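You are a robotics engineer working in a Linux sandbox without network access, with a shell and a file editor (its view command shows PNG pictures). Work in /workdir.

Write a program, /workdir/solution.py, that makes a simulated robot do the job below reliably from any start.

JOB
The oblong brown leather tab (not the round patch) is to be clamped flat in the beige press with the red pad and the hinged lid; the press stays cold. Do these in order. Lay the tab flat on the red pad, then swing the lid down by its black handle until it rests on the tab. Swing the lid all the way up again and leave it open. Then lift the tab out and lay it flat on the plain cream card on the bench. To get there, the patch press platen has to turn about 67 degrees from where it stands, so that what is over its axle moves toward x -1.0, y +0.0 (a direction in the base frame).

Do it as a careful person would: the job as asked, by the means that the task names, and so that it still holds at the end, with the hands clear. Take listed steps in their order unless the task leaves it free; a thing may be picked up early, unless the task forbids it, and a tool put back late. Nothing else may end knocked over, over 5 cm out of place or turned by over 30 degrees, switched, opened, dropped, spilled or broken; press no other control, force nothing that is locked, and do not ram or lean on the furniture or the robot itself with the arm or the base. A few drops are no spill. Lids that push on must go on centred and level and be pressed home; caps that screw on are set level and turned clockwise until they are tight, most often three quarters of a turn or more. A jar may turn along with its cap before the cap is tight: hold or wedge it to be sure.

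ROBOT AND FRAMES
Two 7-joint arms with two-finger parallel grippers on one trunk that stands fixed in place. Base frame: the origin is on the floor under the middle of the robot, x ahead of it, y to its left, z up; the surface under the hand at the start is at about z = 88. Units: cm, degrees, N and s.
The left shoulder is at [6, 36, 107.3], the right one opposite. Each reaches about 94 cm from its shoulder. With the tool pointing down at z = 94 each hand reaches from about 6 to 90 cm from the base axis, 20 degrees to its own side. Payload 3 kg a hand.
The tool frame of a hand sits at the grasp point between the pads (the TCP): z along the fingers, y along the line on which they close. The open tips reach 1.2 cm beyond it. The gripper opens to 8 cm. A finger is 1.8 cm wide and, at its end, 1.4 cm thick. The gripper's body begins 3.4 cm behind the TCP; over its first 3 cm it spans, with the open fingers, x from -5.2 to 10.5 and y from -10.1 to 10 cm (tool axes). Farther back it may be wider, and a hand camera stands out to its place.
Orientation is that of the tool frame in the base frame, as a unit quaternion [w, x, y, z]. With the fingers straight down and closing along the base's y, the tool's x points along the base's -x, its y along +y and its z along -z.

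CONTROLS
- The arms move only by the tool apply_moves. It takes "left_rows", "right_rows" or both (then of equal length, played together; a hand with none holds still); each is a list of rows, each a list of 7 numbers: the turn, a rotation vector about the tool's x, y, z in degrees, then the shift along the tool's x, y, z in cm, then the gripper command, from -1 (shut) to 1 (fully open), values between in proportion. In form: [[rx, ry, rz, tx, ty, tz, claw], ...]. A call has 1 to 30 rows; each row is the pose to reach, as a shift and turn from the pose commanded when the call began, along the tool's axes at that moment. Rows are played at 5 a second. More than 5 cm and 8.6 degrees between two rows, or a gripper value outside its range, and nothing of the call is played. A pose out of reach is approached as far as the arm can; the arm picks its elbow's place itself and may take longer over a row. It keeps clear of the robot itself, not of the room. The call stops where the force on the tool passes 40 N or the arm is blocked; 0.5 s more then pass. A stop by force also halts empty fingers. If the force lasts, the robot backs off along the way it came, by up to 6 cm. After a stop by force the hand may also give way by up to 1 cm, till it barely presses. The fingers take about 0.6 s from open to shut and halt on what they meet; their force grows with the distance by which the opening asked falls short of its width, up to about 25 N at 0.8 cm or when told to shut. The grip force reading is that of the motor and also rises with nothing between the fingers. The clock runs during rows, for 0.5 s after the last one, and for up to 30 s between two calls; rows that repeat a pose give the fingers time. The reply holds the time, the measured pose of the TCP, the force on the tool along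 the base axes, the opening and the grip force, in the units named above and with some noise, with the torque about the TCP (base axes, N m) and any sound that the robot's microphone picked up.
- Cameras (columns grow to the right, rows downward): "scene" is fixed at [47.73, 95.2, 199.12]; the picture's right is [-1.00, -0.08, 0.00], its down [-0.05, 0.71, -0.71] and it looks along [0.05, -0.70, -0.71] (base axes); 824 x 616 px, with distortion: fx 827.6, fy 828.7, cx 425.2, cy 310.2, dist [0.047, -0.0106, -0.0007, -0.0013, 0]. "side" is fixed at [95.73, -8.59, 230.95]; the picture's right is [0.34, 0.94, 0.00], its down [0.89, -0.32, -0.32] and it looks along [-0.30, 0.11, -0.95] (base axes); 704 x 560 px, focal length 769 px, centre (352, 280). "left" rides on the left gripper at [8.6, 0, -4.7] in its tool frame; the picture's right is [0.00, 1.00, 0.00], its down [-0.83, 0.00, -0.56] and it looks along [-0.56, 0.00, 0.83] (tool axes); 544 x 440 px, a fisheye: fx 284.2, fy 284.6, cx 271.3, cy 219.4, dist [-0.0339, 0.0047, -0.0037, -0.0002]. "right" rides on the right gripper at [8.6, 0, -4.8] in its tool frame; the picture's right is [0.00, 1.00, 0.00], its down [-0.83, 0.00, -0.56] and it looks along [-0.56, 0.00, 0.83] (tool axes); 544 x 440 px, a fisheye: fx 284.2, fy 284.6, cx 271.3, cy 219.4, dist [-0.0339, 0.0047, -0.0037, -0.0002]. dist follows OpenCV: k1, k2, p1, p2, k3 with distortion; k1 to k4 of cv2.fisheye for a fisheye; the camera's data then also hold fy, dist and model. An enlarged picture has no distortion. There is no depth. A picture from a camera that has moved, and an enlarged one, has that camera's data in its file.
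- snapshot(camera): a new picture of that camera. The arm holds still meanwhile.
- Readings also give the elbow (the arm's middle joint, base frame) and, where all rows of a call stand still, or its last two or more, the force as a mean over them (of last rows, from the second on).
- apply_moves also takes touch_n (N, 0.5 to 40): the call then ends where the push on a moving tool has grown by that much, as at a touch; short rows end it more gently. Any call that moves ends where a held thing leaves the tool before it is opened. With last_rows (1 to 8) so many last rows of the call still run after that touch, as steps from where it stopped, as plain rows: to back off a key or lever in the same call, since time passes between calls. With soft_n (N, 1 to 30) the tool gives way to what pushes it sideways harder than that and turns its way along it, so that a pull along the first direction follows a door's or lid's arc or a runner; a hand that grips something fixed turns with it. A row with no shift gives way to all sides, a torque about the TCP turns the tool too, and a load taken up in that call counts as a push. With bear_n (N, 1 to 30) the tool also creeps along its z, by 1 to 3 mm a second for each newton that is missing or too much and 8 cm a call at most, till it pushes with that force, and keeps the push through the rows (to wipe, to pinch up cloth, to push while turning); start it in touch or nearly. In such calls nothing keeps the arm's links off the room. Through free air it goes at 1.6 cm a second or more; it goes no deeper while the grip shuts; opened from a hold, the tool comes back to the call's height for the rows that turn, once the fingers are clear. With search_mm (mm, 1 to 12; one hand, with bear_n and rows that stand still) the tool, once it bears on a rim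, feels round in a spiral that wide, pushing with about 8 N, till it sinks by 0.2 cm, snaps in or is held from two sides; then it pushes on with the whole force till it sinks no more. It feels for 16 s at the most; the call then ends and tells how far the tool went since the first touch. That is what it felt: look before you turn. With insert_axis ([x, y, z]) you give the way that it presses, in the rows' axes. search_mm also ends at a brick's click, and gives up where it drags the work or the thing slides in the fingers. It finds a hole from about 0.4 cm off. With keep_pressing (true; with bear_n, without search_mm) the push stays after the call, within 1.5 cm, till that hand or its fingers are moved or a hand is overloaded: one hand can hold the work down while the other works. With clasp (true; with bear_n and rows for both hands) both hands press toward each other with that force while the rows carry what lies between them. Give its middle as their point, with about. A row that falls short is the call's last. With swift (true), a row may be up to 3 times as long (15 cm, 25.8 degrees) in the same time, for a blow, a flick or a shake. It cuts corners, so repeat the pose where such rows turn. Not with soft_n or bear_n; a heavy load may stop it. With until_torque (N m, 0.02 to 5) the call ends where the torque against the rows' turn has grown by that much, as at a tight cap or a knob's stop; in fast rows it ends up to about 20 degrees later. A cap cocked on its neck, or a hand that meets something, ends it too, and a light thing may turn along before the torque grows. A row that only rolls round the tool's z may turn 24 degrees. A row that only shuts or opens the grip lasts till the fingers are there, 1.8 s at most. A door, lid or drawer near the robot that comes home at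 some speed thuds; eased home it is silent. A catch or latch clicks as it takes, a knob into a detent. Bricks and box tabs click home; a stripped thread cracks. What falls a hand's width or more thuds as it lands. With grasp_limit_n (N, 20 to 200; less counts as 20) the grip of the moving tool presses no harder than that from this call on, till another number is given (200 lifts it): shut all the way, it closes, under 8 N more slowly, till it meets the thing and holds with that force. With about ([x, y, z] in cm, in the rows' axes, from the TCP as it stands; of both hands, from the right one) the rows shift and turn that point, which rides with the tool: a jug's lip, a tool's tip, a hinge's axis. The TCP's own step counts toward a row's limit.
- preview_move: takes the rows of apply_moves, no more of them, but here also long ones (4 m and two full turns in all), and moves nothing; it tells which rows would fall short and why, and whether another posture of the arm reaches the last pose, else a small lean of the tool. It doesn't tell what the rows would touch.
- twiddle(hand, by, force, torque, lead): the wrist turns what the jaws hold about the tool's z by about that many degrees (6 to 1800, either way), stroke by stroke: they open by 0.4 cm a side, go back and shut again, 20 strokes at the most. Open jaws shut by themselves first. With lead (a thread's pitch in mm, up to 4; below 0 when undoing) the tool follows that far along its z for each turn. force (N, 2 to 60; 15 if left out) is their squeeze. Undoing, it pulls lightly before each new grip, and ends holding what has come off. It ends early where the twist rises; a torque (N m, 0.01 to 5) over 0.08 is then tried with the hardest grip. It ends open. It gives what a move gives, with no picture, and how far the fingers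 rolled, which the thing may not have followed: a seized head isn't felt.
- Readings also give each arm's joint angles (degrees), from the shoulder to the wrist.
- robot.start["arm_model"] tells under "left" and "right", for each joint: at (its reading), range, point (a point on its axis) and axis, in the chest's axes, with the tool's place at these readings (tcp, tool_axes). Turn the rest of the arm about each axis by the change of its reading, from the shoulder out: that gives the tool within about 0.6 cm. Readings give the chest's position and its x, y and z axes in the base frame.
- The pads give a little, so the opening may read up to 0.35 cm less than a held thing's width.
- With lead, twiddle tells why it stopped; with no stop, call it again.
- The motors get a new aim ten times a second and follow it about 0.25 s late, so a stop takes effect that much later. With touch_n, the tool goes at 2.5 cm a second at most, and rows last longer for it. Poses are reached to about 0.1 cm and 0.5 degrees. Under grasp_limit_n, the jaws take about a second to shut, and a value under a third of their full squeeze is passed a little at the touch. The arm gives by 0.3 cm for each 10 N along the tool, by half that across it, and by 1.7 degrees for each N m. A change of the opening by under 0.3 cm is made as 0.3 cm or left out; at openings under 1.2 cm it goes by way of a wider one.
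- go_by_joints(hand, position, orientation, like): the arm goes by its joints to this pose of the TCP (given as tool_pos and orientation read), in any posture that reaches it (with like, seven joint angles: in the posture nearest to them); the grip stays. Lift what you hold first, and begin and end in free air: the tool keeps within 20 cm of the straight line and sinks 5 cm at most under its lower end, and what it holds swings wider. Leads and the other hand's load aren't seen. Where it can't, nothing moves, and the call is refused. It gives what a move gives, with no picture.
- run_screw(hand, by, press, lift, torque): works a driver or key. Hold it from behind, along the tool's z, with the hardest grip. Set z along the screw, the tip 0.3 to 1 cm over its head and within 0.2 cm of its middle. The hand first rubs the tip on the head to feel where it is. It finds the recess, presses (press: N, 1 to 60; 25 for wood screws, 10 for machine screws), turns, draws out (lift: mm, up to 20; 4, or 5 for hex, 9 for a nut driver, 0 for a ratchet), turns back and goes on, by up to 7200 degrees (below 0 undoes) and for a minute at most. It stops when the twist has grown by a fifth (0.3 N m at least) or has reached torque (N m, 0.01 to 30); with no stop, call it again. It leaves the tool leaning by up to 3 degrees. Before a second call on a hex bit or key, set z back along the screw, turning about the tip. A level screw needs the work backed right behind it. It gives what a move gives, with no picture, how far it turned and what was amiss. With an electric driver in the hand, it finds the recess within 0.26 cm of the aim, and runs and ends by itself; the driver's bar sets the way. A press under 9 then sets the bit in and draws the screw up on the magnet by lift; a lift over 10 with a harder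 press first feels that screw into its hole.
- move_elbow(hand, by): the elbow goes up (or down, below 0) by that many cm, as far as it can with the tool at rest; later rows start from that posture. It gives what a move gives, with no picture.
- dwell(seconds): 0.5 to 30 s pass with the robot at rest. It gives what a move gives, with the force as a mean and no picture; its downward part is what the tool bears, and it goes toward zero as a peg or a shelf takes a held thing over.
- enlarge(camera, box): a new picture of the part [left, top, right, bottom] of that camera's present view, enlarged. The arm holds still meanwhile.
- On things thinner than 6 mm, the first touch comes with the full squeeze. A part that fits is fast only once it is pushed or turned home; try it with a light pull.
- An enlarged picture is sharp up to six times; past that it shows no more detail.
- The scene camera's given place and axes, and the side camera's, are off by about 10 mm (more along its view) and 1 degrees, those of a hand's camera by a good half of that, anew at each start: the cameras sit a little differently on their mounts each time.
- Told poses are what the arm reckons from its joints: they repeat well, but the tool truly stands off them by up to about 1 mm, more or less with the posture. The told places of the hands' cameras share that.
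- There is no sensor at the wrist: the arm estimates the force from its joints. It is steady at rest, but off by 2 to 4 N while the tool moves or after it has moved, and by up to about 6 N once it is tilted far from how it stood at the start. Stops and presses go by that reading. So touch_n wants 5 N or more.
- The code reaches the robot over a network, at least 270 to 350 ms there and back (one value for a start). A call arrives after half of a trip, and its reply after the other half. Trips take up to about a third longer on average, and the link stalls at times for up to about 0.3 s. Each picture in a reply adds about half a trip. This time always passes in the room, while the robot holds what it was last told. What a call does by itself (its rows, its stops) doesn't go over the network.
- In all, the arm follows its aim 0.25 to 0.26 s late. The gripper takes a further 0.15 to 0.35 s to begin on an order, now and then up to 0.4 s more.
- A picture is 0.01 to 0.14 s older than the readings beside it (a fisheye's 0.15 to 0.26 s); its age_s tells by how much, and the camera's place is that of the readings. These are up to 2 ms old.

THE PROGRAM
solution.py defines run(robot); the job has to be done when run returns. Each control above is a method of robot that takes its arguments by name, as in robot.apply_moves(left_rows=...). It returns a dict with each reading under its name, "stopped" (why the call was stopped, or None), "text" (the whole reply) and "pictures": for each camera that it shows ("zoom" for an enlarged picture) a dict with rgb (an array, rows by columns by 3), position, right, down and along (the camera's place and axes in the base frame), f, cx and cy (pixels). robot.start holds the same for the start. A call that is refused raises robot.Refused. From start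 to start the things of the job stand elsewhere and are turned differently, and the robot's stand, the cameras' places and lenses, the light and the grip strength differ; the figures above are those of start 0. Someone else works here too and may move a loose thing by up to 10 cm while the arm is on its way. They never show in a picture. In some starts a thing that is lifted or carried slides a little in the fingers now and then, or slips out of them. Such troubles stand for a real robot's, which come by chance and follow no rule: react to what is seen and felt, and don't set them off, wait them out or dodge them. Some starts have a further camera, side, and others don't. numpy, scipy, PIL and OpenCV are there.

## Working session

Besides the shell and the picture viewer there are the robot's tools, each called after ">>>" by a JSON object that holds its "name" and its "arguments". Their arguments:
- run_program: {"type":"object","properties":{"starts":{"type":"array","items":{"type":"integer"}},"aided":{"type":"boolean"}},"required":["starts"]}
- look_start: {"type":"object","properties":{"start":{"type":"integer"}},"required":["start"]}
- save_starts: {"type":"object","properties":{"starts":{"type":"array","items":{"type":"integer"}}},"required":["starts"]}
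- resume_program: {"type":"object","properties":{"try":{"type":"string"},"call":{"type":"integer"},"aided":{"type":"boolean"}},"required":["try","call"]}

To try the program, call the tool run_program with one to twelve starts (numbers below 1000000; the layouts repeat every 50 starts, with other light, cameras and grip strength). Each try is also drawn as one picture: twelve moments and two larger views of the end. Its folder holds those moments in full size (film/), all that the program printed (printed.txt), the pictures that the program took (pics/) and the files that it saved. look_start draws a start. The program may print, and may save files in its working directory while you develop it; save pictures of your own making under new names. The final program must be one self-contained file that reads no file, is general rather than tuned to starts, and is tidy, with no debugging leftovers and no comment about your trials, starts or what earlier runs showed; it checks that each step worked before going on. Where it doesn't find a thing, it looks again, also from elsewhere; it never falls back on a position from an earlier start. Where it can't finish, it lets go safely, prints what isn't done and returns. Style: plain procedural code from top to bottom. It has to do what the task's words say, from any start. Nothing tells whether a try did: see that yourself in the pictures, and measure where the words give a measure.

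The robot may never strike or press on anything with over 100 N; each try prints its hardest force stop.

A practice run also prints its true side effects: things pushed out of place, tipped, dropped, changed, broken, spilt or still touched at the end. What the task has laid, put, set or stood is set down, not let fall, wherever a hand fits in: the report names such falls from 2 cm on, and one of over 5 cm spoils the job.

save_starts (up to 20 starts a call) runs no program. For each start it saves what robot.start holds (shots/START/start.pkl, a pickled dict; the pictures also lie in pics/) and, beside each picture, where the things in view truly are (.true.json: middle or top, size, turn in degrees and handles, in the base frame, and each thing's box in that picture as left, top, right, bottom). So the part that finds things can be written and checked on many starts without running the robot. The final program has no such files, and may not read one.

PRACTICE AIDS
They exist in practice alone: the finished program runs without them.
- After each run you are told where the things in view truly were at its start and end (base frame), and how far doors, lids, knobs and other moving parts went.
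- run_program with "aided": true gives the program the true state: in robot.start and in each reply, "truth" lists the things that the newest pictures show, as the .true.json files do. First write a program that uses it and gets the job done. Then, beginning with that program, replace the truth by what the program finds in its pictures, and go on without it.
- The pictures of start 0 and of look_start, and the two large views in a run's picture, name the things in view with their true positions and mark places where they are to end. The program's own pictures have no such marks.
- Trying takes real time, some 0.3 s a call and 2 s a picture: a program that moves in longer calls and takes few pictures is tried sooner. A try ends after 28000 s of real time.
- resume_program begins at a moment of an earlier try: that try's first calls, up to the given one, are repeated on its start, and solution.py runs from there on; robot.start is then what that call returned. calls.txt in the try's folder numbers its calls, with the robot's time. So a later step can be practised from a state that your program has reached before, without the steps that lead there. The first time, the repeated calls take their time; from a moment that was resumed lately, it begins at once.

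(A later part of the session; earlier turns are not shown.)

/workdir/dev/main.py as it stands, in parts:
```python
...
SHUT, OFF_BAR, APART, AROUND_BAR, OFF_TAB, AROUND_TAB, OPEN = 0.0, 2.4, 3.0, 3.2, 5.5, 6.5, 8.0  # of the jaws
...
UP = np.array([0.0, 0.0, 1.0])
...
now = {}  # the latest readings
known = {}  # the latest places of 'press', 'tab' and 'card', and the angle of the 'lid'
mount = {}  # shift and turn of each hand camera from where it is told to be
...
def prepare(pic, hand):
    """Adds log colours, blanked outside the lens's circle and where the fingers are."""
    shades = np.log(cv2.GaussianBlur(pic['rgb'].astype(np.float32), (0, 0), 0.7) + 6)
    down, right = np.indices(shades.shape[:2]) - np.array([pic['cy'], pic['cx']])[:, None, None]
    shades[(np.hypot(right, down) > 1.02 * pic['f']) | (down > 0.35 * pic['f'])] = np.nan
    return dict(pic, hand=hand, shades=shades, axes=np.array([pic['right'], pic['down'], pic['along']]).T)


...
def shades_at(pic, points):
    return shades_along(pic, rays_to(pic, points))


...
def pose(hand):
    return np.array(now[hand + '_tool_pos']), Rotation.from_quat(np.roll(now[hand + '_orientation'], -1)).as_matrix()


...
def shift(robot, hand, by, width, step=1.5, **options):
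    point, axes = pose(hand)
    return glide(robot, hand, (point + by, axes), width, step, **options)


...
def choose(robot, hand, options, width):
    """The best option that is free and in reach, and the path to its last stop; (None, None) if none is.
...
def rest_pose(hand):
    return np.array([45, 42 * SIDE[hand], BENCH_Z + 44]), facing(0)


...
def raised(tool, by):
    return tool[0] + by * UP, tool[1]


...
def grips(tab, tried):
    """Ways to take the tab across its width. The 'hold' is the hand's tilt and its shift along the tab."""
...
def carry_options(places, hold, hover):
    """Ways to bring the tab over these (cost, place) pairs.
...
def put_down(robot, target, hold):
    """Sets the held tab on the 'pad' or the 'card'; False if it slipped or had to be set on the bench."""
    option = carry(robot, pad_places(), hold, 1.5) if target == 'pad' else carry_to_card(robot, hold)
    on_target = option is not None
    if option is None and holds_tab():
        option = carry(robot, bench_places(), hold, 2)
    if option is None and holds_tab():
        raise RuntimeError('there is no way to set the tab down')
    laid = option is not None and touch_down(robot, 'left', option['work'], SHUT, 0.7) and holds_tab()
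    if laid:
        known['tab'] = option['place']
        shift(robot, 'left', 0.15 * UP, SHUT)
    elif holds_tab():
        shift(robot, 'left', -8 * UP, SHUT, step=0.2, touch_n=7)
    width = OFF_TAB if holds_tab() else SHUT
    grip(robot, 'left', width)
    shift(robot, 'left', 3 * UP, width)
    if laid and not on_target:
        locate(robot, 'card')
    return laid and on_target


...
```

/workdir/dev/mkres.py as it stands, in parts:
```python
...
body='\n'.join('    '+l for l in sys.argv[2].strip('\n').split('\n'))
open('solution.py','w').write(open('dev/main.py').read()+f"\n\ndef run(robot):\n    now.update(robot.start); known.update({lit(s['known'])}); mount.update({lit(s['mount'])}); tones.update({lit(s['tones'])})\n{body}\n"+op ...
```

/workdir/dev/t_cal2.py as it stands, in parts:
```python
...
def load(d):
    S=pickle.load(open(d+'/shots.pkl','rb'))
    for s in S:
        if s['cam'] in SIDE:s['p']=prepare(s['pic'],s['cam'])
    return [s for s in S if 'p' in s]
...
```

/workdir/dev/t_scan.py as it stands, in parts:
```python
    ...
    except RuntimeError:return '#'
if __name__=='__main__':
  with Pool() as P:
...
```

>>> {"name": "run_program", "arguments": {"starts": [2000,2058,2104,2179,2212,2255,2307,2363,2418,2470,2531,2597]}}

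```text
start 2000: the program ran to its end; ended at 259 s after 168 calls; force stops 0; side effects: none; picture: runs/029_start2000/film.png
truly, at the start (base frame, cm): leather tab middle [44.0, 1.7, 88.2], turned 35.0 degrees; patch press pad top [82.0, -2.9, 93.2], turned -90.0 degrees; patch press platen middle [86.9, -2.9, 107.8], turned to 69.6 degrees (shut 0.0, open 70.0); laundry card middle [45.2, 25.5, 88.0], turned 60.0 degrees
truly, at the end (base frame, cm): leather tab middle [45.2, 25.5, 88.3], turned 61.0 degrees; patch press pad top [82.0, -2.9, 93.2], turned -90.0 degrees; patch press platen middle [86.8, -2.9, 107.7], turned to 69.1 degrees (shut 0.0, open 70.0); laundry card middle [45.2, 25.5, 88.0], turned 60.0 degrees
truly, parts that move: patch press platen turns from 0 (shut) to 70 (open) degrees: 69.6 at the start, 2.5 to 69.9 on the way, 69.1 at the end; patch press heat dial turns from 0 (shut) to 180 (open) degrees: 0 at the start, 0 to 0 on the way, 0 at the end; kitchen scale tare button slides from 0 (shut) to 2 (open) mm: -0 at the start, -0 to -0 on the way, -0 at the end; eyelet press lever turns from 0 (shut) to 28 (open) degrees: -0 at the start, -0 to -0 on the way, -0 at the end; yarn winder turning plate turns from 0 (shut) to 360 (open) degrees: -0 at the start, -0 to -0 on the way, -0 at the end; label printer print button slides from 0 (shut) to 3 (open) mm: -0 at the start, -0 to -0 on the way, -0 at the end; yarn winder crank turns from 0 (shut) to 360 (open) degrees: -0 at the start, -0 to -0 on the way, -0 at the end; battery tester test button slides from 0 (shut) to 3 (open) mm: -0 at the start, -0 to -0 on the way, -0 at the end
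The tab was clamped and lies on the card; the press is open.

start 2058: the program ran to its end; ended at 381 s after 248 calls; force stops 0; side effects: none; picture: runs/029_start2058/film.png
truly, at the start (base frame, cm): leather tab middle [51.6, 6.5, 88.2], turned -142.0 degrees; patch press pad top [77.0, 2.2, 93.2], turned -90.0 degrees; patch press platen middle [81.9, 2.2, 107.8], turned to 69.6 degrees (shut 0.0, open 70.0); laundry card middle [55.6, 47.1, 88.0], turned 73.0 degrees
truly, at the end (base frame, cm): leather tab middle [55.5, 47.1, 88.3], turned -107.0 degrees; patch press pad top [77.0, 2.2, 93.2], turned -90.0 degrees; patch press platen middle [82.0, 2.2, 107.8], turned to 69.9 degrees (shut 0.0, open 70.0); laundry card middle [55.6, 47.1, 88.0], turned 73.0 degrees
truly, parts that move: patch press platen turns from 0 (shut) to 70 (open) degrees: 69.6 at the start, 2.3 to 70 on the way, 69.9 at the end; patch press heat dial turns from 0 (shut) to 180 (open) degrees: 0 at the start, 0 to 0 on the way, 0 at the end; kitchen scale tare button slides from 0 (shut) to 2 (open) mm: -0 at the start, -0 to -0 on the way, -0 at the end; eyelet press lever turns from 0 (shut) to 28 (open) degrees: -0 at the start, -0 to -0 on the way, -0 at the end; battery tester test button slides from 0 (shut) to 3 (open) mm: -0 at the start, -0 to -0 on the way, -0 at the end; label printer print button slides from 0 (shut) to 3 (open) mm: -0 at the start, -0 to -0 on the way, -0 at the end; yarn winder turning plate turns from 0 (shut) to 360 (open) degrees: -0 at the start, -0 to -0 on the way, -0 at the end; yarn winder crank turns from 0 (shut) to 360 (open) degrees: -0 at the start, -0 to -0 on the way, -0 at the end
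The tab was clamped and lies on the card; the press is open.

start 2104: the program ran to its end; ended at 248 s after 152 calls; force stops 0; side effects: none; picture: runs/029_start2104/film.png
truly, at the start (base frame, cm): leather tab middle [55.3, -4.7, 88.2], turned -63.0 degrees; patch press pad top [77.0, -17.8, 93.2], turned -90.0 degrees; patch press platen middle [81.9, -17.8, 107.8], turned to 69.6 degrees (shut 0.0, open 70.0); laundry card middle [44.2, 17.4, 88.0], turned 147.0 degrees
truly, at the end (base frame, cm): leather tab middle [44.1, 17.3, 88.3], turned -32.0 degrees; patch press pad top [77.0, -17.8, 93.2], turned -90.0 degrees; patch press platen middle [82.0, -17.8, 107.8], turned to 69.9 degrees (shut 0.0, open 70.0); laundry card middle [44.2, 17.4, 88.0], turned 147.0 degrees; iron-on patch middle [50.0, -35.0, 88.1], turned 90.0 degrees
truly, parts that move: patch press platen turns from 0 (shut) to 70 (open) degrees: 69.6 at the start, 2.4 to 70 on the way, 69.9 at the end; patch press heat dial turns from 0 (shut) to 180 (open) degrees: 0 at the start, 0 to 0 on the way, 0 at the end; kitchen scale tare button slides from 0 (shut) to 2 (open) mm: -0 at the start, -0 to -0 on the way, -0 at the end; eyelet press lever turns from 0 (shut) to 28 (open) degrees: -0 at the start, -0 to -0 on the way, -0 at the end; battery tester test button slides from 0 (shut) to 3 (open) mm: -0 at the start, -0 to -0 on the way, -0 at the end; yarn winder turning plate turns from 0 (shut) to 360 (open) degrees: -0 at the start, -0 to -0 on the way, -0 at the end; yarn winder crank turns from 0 (shut) to 360 (open) degrees: -0 at the start, -0 to -0 on the way, -0 at the end
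The tab was clamped and lies on the card; the press is open.

start 2179: the program ran to its end; ended at 249 s after 153 calls; force stops 0; side effects: none; picture: runs/029_start2179/film.png
truly, at the start (base frame, cm): leather tab middle [44.5, -0.4, 88.2], turned -160.0 degrees; patch press pad top [82.0, -12.9, 93.2], turned -90.0 degrees; patch press platen middle [86.9, -12.9, 107.8], turned to 69.6 degrees (shut 0.0, open 70.0); laundry card middle [58.7, 18.7, 88.0], turned 178.0 degrees
truly, at the end (base frame, cm): leather tab middle [58.6, 18.7, 88.3], turned -2.0 degrees; patch press pad top [82.0, -12.9, 93.2], turned -90.0 degrees; patch press platen middle [87.0, -12.9, 107.8], turned to 69.8 degrees (shut 0.0, open 70.0); laundry card middle [58.7, 18.7, 88.0], turned 178.0 degrees
truly, parts that move: patch press platen turns from 0 (shut) to 70 (open) degrees: 69.6 at the start, 2.2 to 69.9 on the way, 69.8 at the end; patch press heat dial turns from 0 (shut) to 180 (open) degrees: 0 at the start, 0 to 0 on the way, 0 at the end; kitchen scale tare button slides from 0 (shut) to 2 (open) mm: -0 at the start, -0 to -0 on the way, -0 at the end; eyelet press lever turns from 0 (shut) to 28 (open) degrees: -0 at the start, -0 to -0 on the way, -0 at the end; battery tester test button slides from 0 (shut) to 3 (open) mm: -0 at the start, -0 to -0 on the way, -0 at the end; label printer print button slides from 0 (shut) to 3 (open) mm: -0 at the start, -0 to -0 on the way, -0 at the end; yarn winder turning plate turns from 0 (shut) to 360 (open) degrees: -0 at the start, -0 to -0 on the way, -0 at the end; yarn winder crank turns from 0 (shut) to 360 (open) degrees: -0 at the start, -0 to -0 on the way, -0 at the end
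The tab was clamped and lies on the card; the press is open.

start 2212: the program ran to its end; ended at 252 s after 157 calls; force stops 0; side effects: none; picture: runs/029_start2212/film.png
truly, at the start (base frame, cm): leather tab middle [59.0, 4.4, 88.2], turned 63.0 degrees; patch press pad top [82.0, -7.8, 93.2], turned -90.0 degrees; patch press platen middle [86.9, -7.8, 107.8], turned to 69.6 degrees (shut 0.0, open 70.0); laundry card middle [47.7, 3.0, 88.0], turned -12.0 degrees
truly, at the end (base frame, cm): leather tab middle [47.6, 2.9, 88.3], turned -12.0 degrees; patch press pad top [82.0, -7.8, 93.2], turned -90.0 degrees; patch press platen middle [87.0, -7.8, 107.8], turned to 69.9 degrees (shut 0.0, open 70.0); laundry card middle [47.7, 3.0, 88.0], turned -12.0 degrees
truly, parts that move: patch press platen turns from 0 (shut) to 70 (open) degrees: 69.6 at the start, 2.5 to 70 on the way, 69.9 at the end; patch press heat dial turns from 0 (shut) to 180 (open) degrees: 0 at the start, 0 to 0 on the way, 0 at the end; kitchen scale tare button slides from 0 (shut) to 2 (open) mm: -0 at the start, -0 to -0 on the way, -0 at the end; eyelet press lever turns from 0 (shut) to 28 (open) degrees: -0 at the start, -0 to -0 on the way, -0 at the end; yarn winder turning plate turns from 0 (shut) to 360 (open) degrees: -0 at the start, -0 to -0 on the way, -0 at the end; label printer print button slides from 0 (shut) to 3 (open) mm: -0 at the start, -0 to -0 on the way, -0 at the end
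The tab was clamped and lies on the card; the press is open.

start 2255: the program ran to its end; ended at 258 s after 152 calls; force stops 0; side effects: none; picture: runs/029_start2255/film.png
truly, at the start (base frame, cm): leather tab middle [43.9, -5.0, 88.2], turned -71.0 degrees; patch press pad top [77.0, -7.9, 93.2], turned -90.0 degrees; patch press platen middle [81.9, -7.9, 107.8], turned to 69.6 degrees (shut 0.0, open 70.0); laundry card middle [51.0, 28.7, 88.0], turned -101.0 degrees
truly, at the end (base frame, cm): leather tab middle [50.9, 28.8, 88.3], turned -101.0 degrees; patch press pad top [77.0, -7.9, 93.2], turned -90.0 degrees; patch press platen middle [82.0, -7.9, 107.8], turned to 69.9 degrees (shut 0.0, open 70.0); laundry card middle [51.0, 28.7, 88.0], turned -101.0 degrees
truly, parts that move: patch press platen turns from 0 (shut) to 70 (open) degrees: 69.6 at the start, 2.5 to 70 on the way, 69.9 at the end; patch press heat dial turns from 0 (shut) to 180 (open) degrees: 0 at the start, 0 to 0 on the way, 0 at the end; kitchen scale tare button slides from 0 (shut) to 2 (open) mm: -0 at the start, -0 to -0 on the way, -0 at the end; eyelet press lever turns from 0 (shut) to 28 (open) degrees: -0 at the start, -0 to -0 on the way, -0 at the end; battery tester test button slides from 0 (shut) to 3 (open) mm: -0 at the start, -0 to -0 on the way, -0 at the end; yarn winder turning plate turns from 0 (shut) to 360 (open) degrees: -0 at the start, -0 to -0 on the way, -0 at the end; label printer print button slides from 0 (shut) to 3 (open) mm: -0 at the start, -0 to -0 on the way, -0 at the end; yarn winder crank turns from 0 (shut) to 360 (open) degrees: -0 at the start, -0 to -0 on the way, -0 at the end
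The tab was clamped and lies on the card; the press is open.

start 2307: the program ran to its end; ended at 275 s after 178 calls; force stops 0; side effects: none; picture: runs/029_start2307/film.png
truly, at the start (base frame, cm): leather tab middle [42.7, 1.8, 88.2], turned 148.0 degrees; patch press pad top [77.0, -7.9, 93.2], turned -90.0 degrees; patch press platen middle [81.9, -7.9, 107.8], turned to 69.6 degrees (shut 0.0, open 70.0); laundry card middle [46.9, 38.3, 88.0], turned -23.0 degrees
truly, at the end (base frame, cm): leather tab middle [46.8, 38.3, 88.3], turned 156.0 degrees; patch press pad top [77.0, -7.9, 93.2], turned -90.0 degrees; patch press platen middle [82.0, -7.9, 107.8], turned to 69.9 degrees (shut 0.0, open 70.0); laundry card middle [46.9, 38.3, 88.0], turned -23.0 degrees
truly, parts that move: patch press platen turns from 0 (shut) to 70 (open) degrees: 69.6 at the start, 2.5 to 70 on the way, 69.9 at the end; patch press heat dial turns from 0 (shut) to 180 (open) degrees: 0 at the start, 0 to 0 on the way, 0 at the end; kitchen scale tare button slides from 0 (shut) to 2 (open) mm: -0 at the start, -0 to -0 on the way, -0 at the end; eyelet press lever turns from 0 (shut) to 28 (open) degrees: -0 at the start, -0 to -0 on the way, -0 at the end; battery tester test button slides from 0 (shut) to 3 (open) mm: -0 at the start, -0 to -0 on the way, -0 at the end; yarn winder turning plate turns from 0 (shut) to 360 (open) degrees: -0 at the start, -0 to -0 on the way, -0 at the end; yarn winder crank turns from 0 (shut) to 360 (open) degrees: -0 at the start, -0 to -0 on the way, -0 at the end
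The tab was clamped and lies on the card; the press is open.

start 2363: the program ran to its end; ended at 272 s after 168 calls; force stops 0; side effects: none; picture: runs/029_start2363/film.png
truly, at the start (base frame, cm): leather tab middle [44.4, -0.1, 88.2], turned -44.0 degrees; patch press pad top [77.0, -7.9, 93.2], turned -90.0 degrees; patch press platen middle [81.9, -7.9, 107.8], turned to 69.6 degrees (shut 0.0, open 70.0); laundry card middle [49.1, 41.8, 88.0], turned -160.0 degrees
truly, at the end (base frame, cm): leather tab middle [49.2, 41.9, 88.3], turned -160.0 degrees; patch press pad top [77.0, -7.9, 93.2], turned -90.0 degrees; patch press platen middle [81.9, -7.9, 107.8], turned to 69.7 degrees (shut 0.0, open 70.0); laundry card middle [49.1, 41.8, 88.0], turned -160.0 degrees
truly, parts that move: patch press platen turns from 0 (shut) to 70 (open) degrees: 69.6 at the start, 2.5 to 69.8 on the way, 69.7 at the end; patch press heat dial turns from 0 (shut) to 180 (open) degrees: 0 at the start, 0 to 0 on the way, 0 at the end; kitchen scale tare button slides from 0 (shut) to 2 (open) mm: -0 at the start, -0 to -0 on the way, -0 at the end; eyelet press lever turns from 0 (shut) to 28 (open) degrees: -0 at the start, -0 to -0 on the way, -0 at the end; battery tester test button slides from 0 (shut) to 3 (open) mm: -0 at the start, -0 to -0 on the way, -0 at the end; yarn winder turning plate turns from 0 (shut) to 360 (open) degrees: -0 at the start, -0 to -0 on the way, -0 at the end; label printer print button slides from 0 (shut) to 3 (open) mm: -0 at the start, -0 to -0 on the way, -0 at the end; yarn winder crank turns from 0 (shut) to 360 (open) degrees: -0 at the start, -0 to -0 on the way, -0 at the end
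The tab was clamped and lies on the card; the press is open.

start 2418: the program ran to its end; ended at 250 s after 154 calls; force stops 0; side effects: none; picture: runs/029_start2418/film.png
truly, at the start (base frame, cm): leather tab middle [39.6, -0.7, 88.2], turned 17.0 degrees; patch press pad top [77.0, -7.9, 93.2], turned -90.0 degrees; patch press platen middle [81.9, -7.9, 107.8], turned to 69.6 degrees (shut 0.0, open 70.0); laundry card middle [43.1, 27.4, 88.0], turned 11.0 degrees
truly, at the end (base frame, cm): leather tab middle [43.3, 27.5, 88.3], turned 11.0 degrees; patch press pad top [77.0, -7.9, 93.2], turned -90.0 degrees; patch press platen middle [82.0, -7.9, 107.8], turned to 69.9 degrees (shut 0.0, open 70.0); laundry card middle [43.1, 27.4, 88.0], turned 11.0 degrees
truly, parts that move: patch press platen turns from 0 (shut) to 70 (open) degrees: 69.6 at the start, 2.5 to 70 on the way, 69.9 at the end; patch press heat dial turns from 0 (shut) to 180 (open) degrees: 0 at the start, 0 to 0 on the way, 0 at the end; kitchen scale tare button slides from 0 (shut) to 2 (open) mm: -0 at the start, -0 to -0 on the way, -0 at the end; eyelet press lever turns from 0 (shut) to 28 (open) degrees: -0 at the start, -0 to -0 on the way, -0 at the end; battery tester test button slides from 0 (shut) to 3 (open) mm: -0 at the start, -0 to -0 on the way, -0 at the end; yarn winder turning plate turns from 0 (shut) to 360 (open) degrees: -0 at the start, -0 to -0 on the way, -0 at the end; label printer print button slides from 0 (shut) to 3 (open) mm: -0 at the start, -0 to -0 on the way, -0 at the end; yarn winder crank turns from 0 (shut) to 360 (open) degrees: -0 at the start, -0 to -0 on the way, -0 at the end
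The tab was clamped and lies on the card; the press is open.

start 2470: the program ran to its end; ended at 245 s after 153 calls; force stops 0; side effects: none; picture: runs/029_start2470/film.png
truly, at the start (base frame, cm): leather tab middle [39.8, 16.7, 88.2], turned -178.0 degrees; patch press pad top [77.0, -12.9, 93.2], turned -90.0 degrees; patch press platen middle [81.9, -12.9, 107.8], turned to 69.6 degrees (shut 0.0, open 70.0); laundry card middle [54.0, 22.5, 88.0], turned -111.0 degrees
truly, at the end (base frame, cm): leather tab middle [54.0, 22.7, 88.3], turned -111.0 degrees; patch press pad top [77.0, -12.9, 93.2], turned -90.0 degrees; patch press platen middle [82.0, -12.9, 107.8], turned to 69.9 degrees (shut 0.0, open 70.0); laundry card middle [54.0, 22.5, 88.0], turned -112.0 degrees
truly, parts that move: patch press platen turns from 0 (shut) to 70 (open) degrees: 69.6 at the start, 2.4 to 70 on the way, 69.9 at the end; patch press heat dial turns from 0 (shut) to 180 (open) degrees: 0 at the start, 0 to 0 on the way, 0 at the end; kitchen scale tare button slides from 0 (shut) to 2 (open) mm: -0 at the start, -0 to -0 on the way, -0 at the end; eyelet press lever turns from 0 (shut) to 28 (open) degrees: -0 at the start, -0 to -0 on the way, -0 at the end; battery tester test button slides from 0 (shut) to 3 (open) mm: -0 at the start, -0 to -0 on the way, -0 at the end; label printer print button slides from 0 (shut) to 3 (open) mm: -0 at the start, -0 to -0 on the way, -0 at the end; yarn winder turning plate turns from 0 (shut) to 360 (open) degrees: -0 at the start, -0 to -0 on the way, -0 at the end; yarn winder crank turns from 0 (shut) to 360 (open) degrees: -0 at the start, -0 to -0 on the way, -0 at the end
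The tab was clamped and lies on the card; the press is open.

start 2531: the program ran to its end; ended at 330 s after 216 calls; force stops 0; side effects: none; picture: runs/029_start2531/film.png
truly, at the start (base frame, cm): leather tab middle [51.1, 3.1, 88.2], turned 177.0 degrees; patch press pad top [77.0, -7.8, 93.2], turned -90.0 degrees; patch press platen middle [81.9, -7.8, 107.8], turned to 69.6 degrees (shut 0.0, open 70.0); laundry card middle [49.8, 15.5, 88.0], turned 62.0 degrees
truly, at the end (base frame, cm): leather tab middle [49.8, 15.7, 88.3], turned -118.0 degrees; patch press pad top [77.0, -7.8, 93.2], turned -90.0 degrees; patch press platen middle [82.0, -7.8, 107.8], turned to 69.9 degrees (shut 0.0, open 70.0); laundry card middle [49.8, 15.5, 88.0], turned 62.0 degrees
truly, parts that move: patch press platen turns from 0 (shut) to 70 (open) degrees: 69.6 at the start, 2.4 to 70 on the way, 69.9 at the end; patch press heat dial turns from 0 (shut) to 180 (open) degrees: 0 at the start, 0 to 0 on the way, 0 at the end; kitchen scale tare button slides from 0 (shut) to 2 (open) mm: -0 at the start, -0 to -0 on the way, -0 at the end; eyelet press lever turns from 0 (shut) to 28 (open) degrees: -0 at the start, -0 to -0 on the way, -0 at the end; yarn winder turning plate turns from 0 (shut) to 360 (open) degrees: -0 at the start, -0 to -0 on the way, -0 at the end; label printer print button slides from 0 (shut) to 3 (open) mm: -0 at the start, -0 to -0 on the way, -0 at the end; yarn winder crank turns from 0 (shut) to 360 (open) degrees: -0 at the start, -0 to -0 on the way, -0 at the end; battery tester test button slides from 0 (shut) to 3 (open) mm: -0 at the start, -0 to -0 on the way, -0 at the end
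The tab was clamped and lies on the card; the press is open.

start 2597: the program ran to its end; ended at 321 s after 195 calls; force stops 0; side effects: none; picture: runs/029_start2597/film.png
truly, at the start (base frame, cm): leather tab middle [52.3, 5.0, 88.2], turned -41.0 degrees; patch press pad top [77.0, -7.9, 93.2], turned -90.0 degrees; patch press platen middle [81.9, -7.9, 107.8], turned to 69.6 degrees (shut 0.0, open 70.0); laundry card middle [39.1, 24.9, 88.0], turned -36.0 degrees
truly, at the end (base frame, cm): leather tab middle [39.2, 25.0, 88.3], turned 144.0 degrees; patch press pad top [77.0, -7.9, 93.2], turned -90.0 degrees; patch press platen middle [82.0, -7.9, 107.8], turned to 69.9 degrees (shut 0.0, open 70.0); laundry card middle [39.1, 24.9, 88.0], turned -36.0 degrees
truly, parts that move: patch press platen turns from 0 (shut) to 70 (open) degrees: 69.6 at the start, 2.5 to 70 on the way, 69.9 at the end; patch press heat dial turns from 0 (shut) to 180 (open) degrees: 0 at the start, 0 to 0 on the way, 0 at the end; kitchen scale tare button slides from 0 (shut) to 2 (open) mm: -0 at the start, -0 to -0 on the way, -0 at the end; eyelet press lever turns from 0 (shut) to 28 (open) degrees: -0 at the start, -0 to -0 on the way, -0 at the end; yarn winder turning plate turns from 0 (shut) to 360 (open) degrees: -0 at the start, -0 to -0 on the way, -0 at the end; battery tester test button slides from 0 (shut) to 3 (open) mm: -0 at the start, -0 to -0 on the way, -0 at the end; yarn winder crank turns from 0 (shut) to 360 (open) degrees: -0 at the start, -0 to -0 on the way, -0 at the end; label printer print button slides from 0 (shut) to 3 (open) mm: -0 at the start, -0 to -0 on the way, -0 at the end
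The tab was clamped and lies on the card; the press is open.
```

View /workdir/runs/029_start2058/film.png

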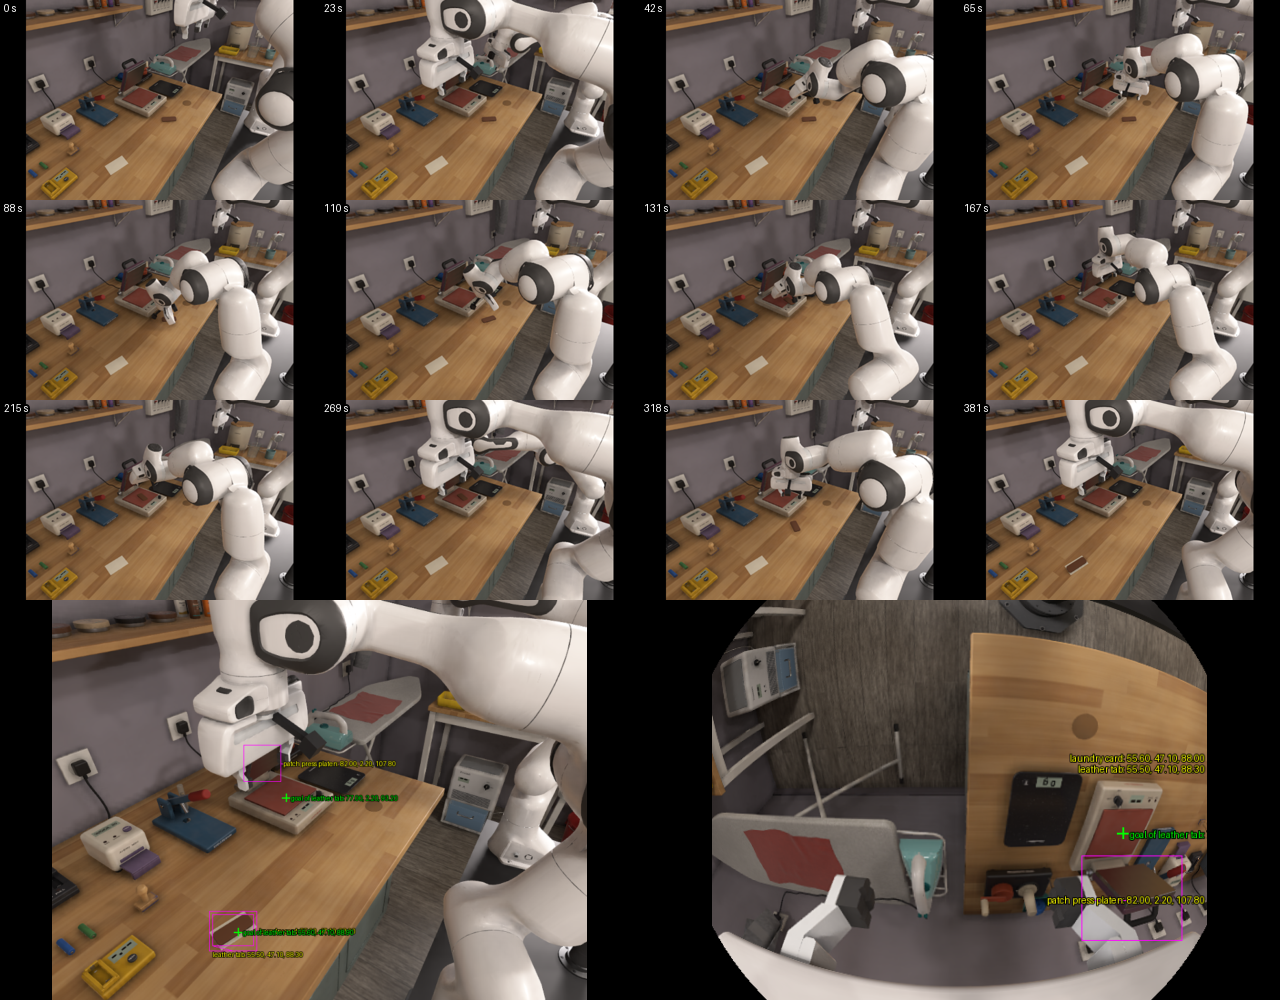

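```bash
cd /workdir && ls runs/029_start2058 runs/029_start2058/pics | head -24 | tr '\n' ' '; echo; awk '{print $4,$5,$6,$7,$8,$9,$10}' runs/029_start2058/calls.txt | sort | uniq -c
```

```text
runs/029_start2058: calls.txt film film.png pics printed.txt solution.py  runs/029_start2058/pics: 000_left.json 000_left.png 000_right.json 000_right.png 000_scene.json 000_scene.png 000_side.json 000_side.png 007_right.json 007_right.png 012_right.json 012_right.png 017_right.json 017_right.png 022_right.json 
    108 apply_moves      
     52 dwell      
     46 preview_move      
     42 snapshot      
```

```bash
cd /workdir && cat > dev/t_edge.py <<'E'
import sys;sys.path.insert(0,'dev')
import numpy as np, main as M, json, glob, pickle, cv2
from main import *
from multiprocessing import Pool
def setpose(h,p,a):
    now[h+'_tool_pos']=p;now[h+'_orientation']=np.roll(Rotation.from_matrix(a).as_quat(),1)
M.in_reach=lambda *a:True
def truth(k):
    t=json.load(open(glob.glob(f'shots/{k}/pics/*scene*.true.json')[0]));t=t['things'] if isinstance(t,dict) else t
    return {x['name']:np.r_[x.get('top',x.get('centre')),x.get('yaw',0),0,0] for x in t if x['name'] in('leather tab','laundry card','patch press pad')}
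def f(k):
    T=truth(k)
    if len(T)<3:return None
    p=T['patch press pad'];p[3]=0;known.update(press=p,lid=70,card=T['laundry card'],tab=T['leather tab']);out=[]
    for places,hv in((pad_places,1.5),(card_places,7)):
        setpose('left',*rest_pose('left'))
        o,_=choose(None,'left',grips(known['tab'],[]),AROUND_TAB);setpose('left',*raised(o['work'],1.5));x0=o['work'][0][0]
        o2,path=choose(None,'left',carry_options(places(),o['hold'],hv),4.0)
        if o2 is None:return [k]+[np.nan]*8
        P=np.array([q for q,_ in path]);out+=[P[:,0].min()-p[0],P[:,0].min()-min(x0,P[-1,0]),P[:,2].max()-89.2,len(path)];known['tab']=o2['place']
    return [k]+out
if __name__=='__main__':
    with Pool() as P:R=np.array([r for r in P.map(f,range(50)) if r])
    np.set_printoptions(precision=1,suppress=True);print(len(R),'nan',R[np.isnan(R[:,1]),0]);print('min',np.nanmin(R,0));print('max',np.nanmax(R,0))
    s=pickle.load(open('shots/5/start.pkl','rb'));mount.update(left=np.zeros(6));pic=prepare(s['pictures']['left'],'left')
    X,Y=np.meshgrid(np.arange(80,10,-.2),np.arange(70,-60,-.2),indexing='ij');im=np.nan_to_num(np.exp(shades_at(pic,np.dstack([X,Y,0*X+88])))-6).clip(0,255).astype(np.uint8)[...,::-1].copy()
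    for x in range(20,80,10):cv2.putText(im,f'x={x} ----',(0,int((80-x)*5)+4),0,.45,(0,255,0),1)
    cv2.imwrite('/tmp/v.png',im);print(truth(5)['patch press pad'])
E
python3 dev/t_edge.py
```

```text
multiprocessing.pool.RemoteTraceback: 
"""
Traceback (most recent call last):
  File "/workdir/dev/t_edge.py", line 17, in f
    o,_=choose(None,'left',grips(known['tab'],[]),AROUND_TAB);setpose('left',*raised(o['work'],1.5));x0=o['work'][0][0]
                                                                                     ~^^^^^^^^
TypeError: 'NoneType' object is not subscriptable
"""

The above exception was the direct cause of the following exception:

Traceback (most recent call last):
  File "/workdir/dev/t_edge.py", line 23, in <module>
    with Pool() as P:R=np.array([r for r in P.map(f,range(50)) if r])
                                            ~~~~~^^^^^^^^^^^^^
TypeError: 'NoneType' object is not subscriptable
```

View /tmp/v.png

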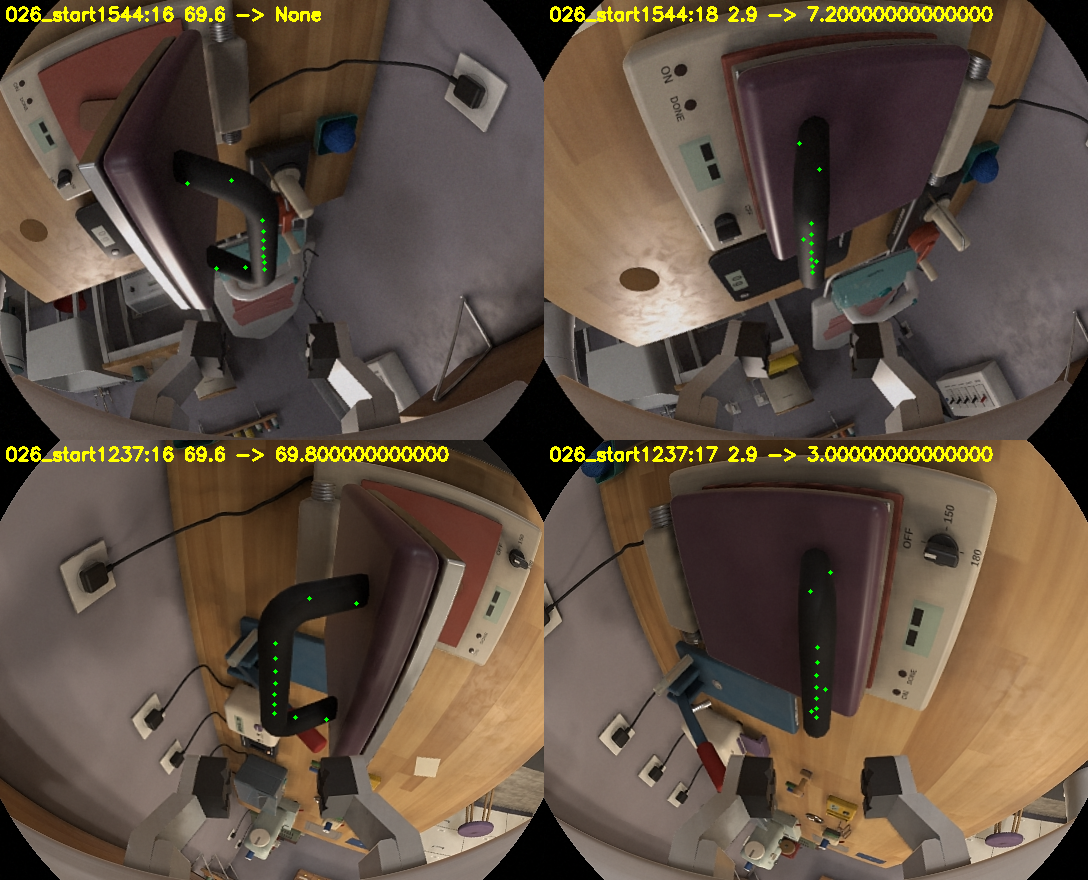

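```bash
cd /workdir && sed -i "s/AROUND_TAB);setpose('left',\*raised/AROUND_TAB)\n        if o is None:print('no grip',k,len(out),within(known['tab'][:3],p).round(1),known['tab'][3]);return None\n        setpose('left',*raised/" dev/t_edge.py && python3 dev/t_edge.py
```

```text
no grip 16 0 [-19.7   8.8  -5. ] -109.0
49 nan []
min [  0.  -39.3  -3.4   7.    9.  -40.8  -4.8   7.3   9. ]
max [ 49.  -22.    3.1   7.   32.  -22.    0.    7.3  34. ]
[ 77.   -7.9  93.2 -90.    0.    0. ]
```

View /tmp/v.png

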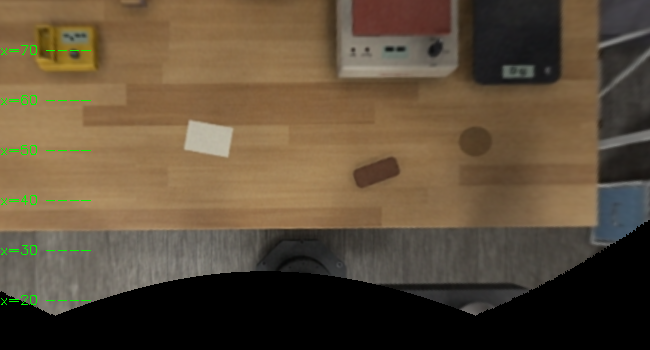

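```bash
cd /workdir && python3 - <<'E'
s=open('dev/main.py').read()
a="""        shift(robot, 'left', -8 * UP, SHUT, step=0.2, touch_n=7)
    width = OFF_TAB"""
assert s.count(a)==1
s=s.replace(a,"""        shift(robot, 'left', -8 * UP, SHUT, step=0.2, touch_n=7)
    else:
        print('The tab slipped out of the fingers and is taken up again.')
    width = OFF_TAB""")
open('dev/main.py','w').write(s)
E
cp dev/main.py solution.py; sed -n '/^def put_down/,/^def lies_on/p' solution.py
```

```text
def put_down(robot, target, hold):
    """Sets the held tab on the 'pad' or the 'card'; False if it slipped or had to be set on the bench."""
    option = carry(robot, pad_places(), hold, 1.5) if target == 'pad' else carry_to_card(robot, hold)
    on_target = option is not None
    if option is None and holds_tab():
        option = carry(robot, bench_places(), hold, 2)
    if option is None and holds_tab():
        raise RuntimeError('there is no way to set the tab down')
    laid = option is not None and touch_down(robot, 'left', option['work'], SHUT, 0.7) and holds_tab()
    if laid:
        known['tab'] = option['place']
        shift(robot, 'left', 0.15 * UP, SHUT)
    elif holds_tab():
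        shift(robot, 'left', -8 * UP, SHUT, step=0.2, touch_n=7)
    else:
        print('The tab slipped out of the fingers and is taken up again.')
    width = OFF_TAB if holds_tab() else SHUT
    grip(robot, 'left', width)
    shift(robot, 'left', 3 * UP, width)
    if laid and not on_target:
        locate(robot, 'card')
    return laid and on_target


def lies_on(robot, target, tab):
```

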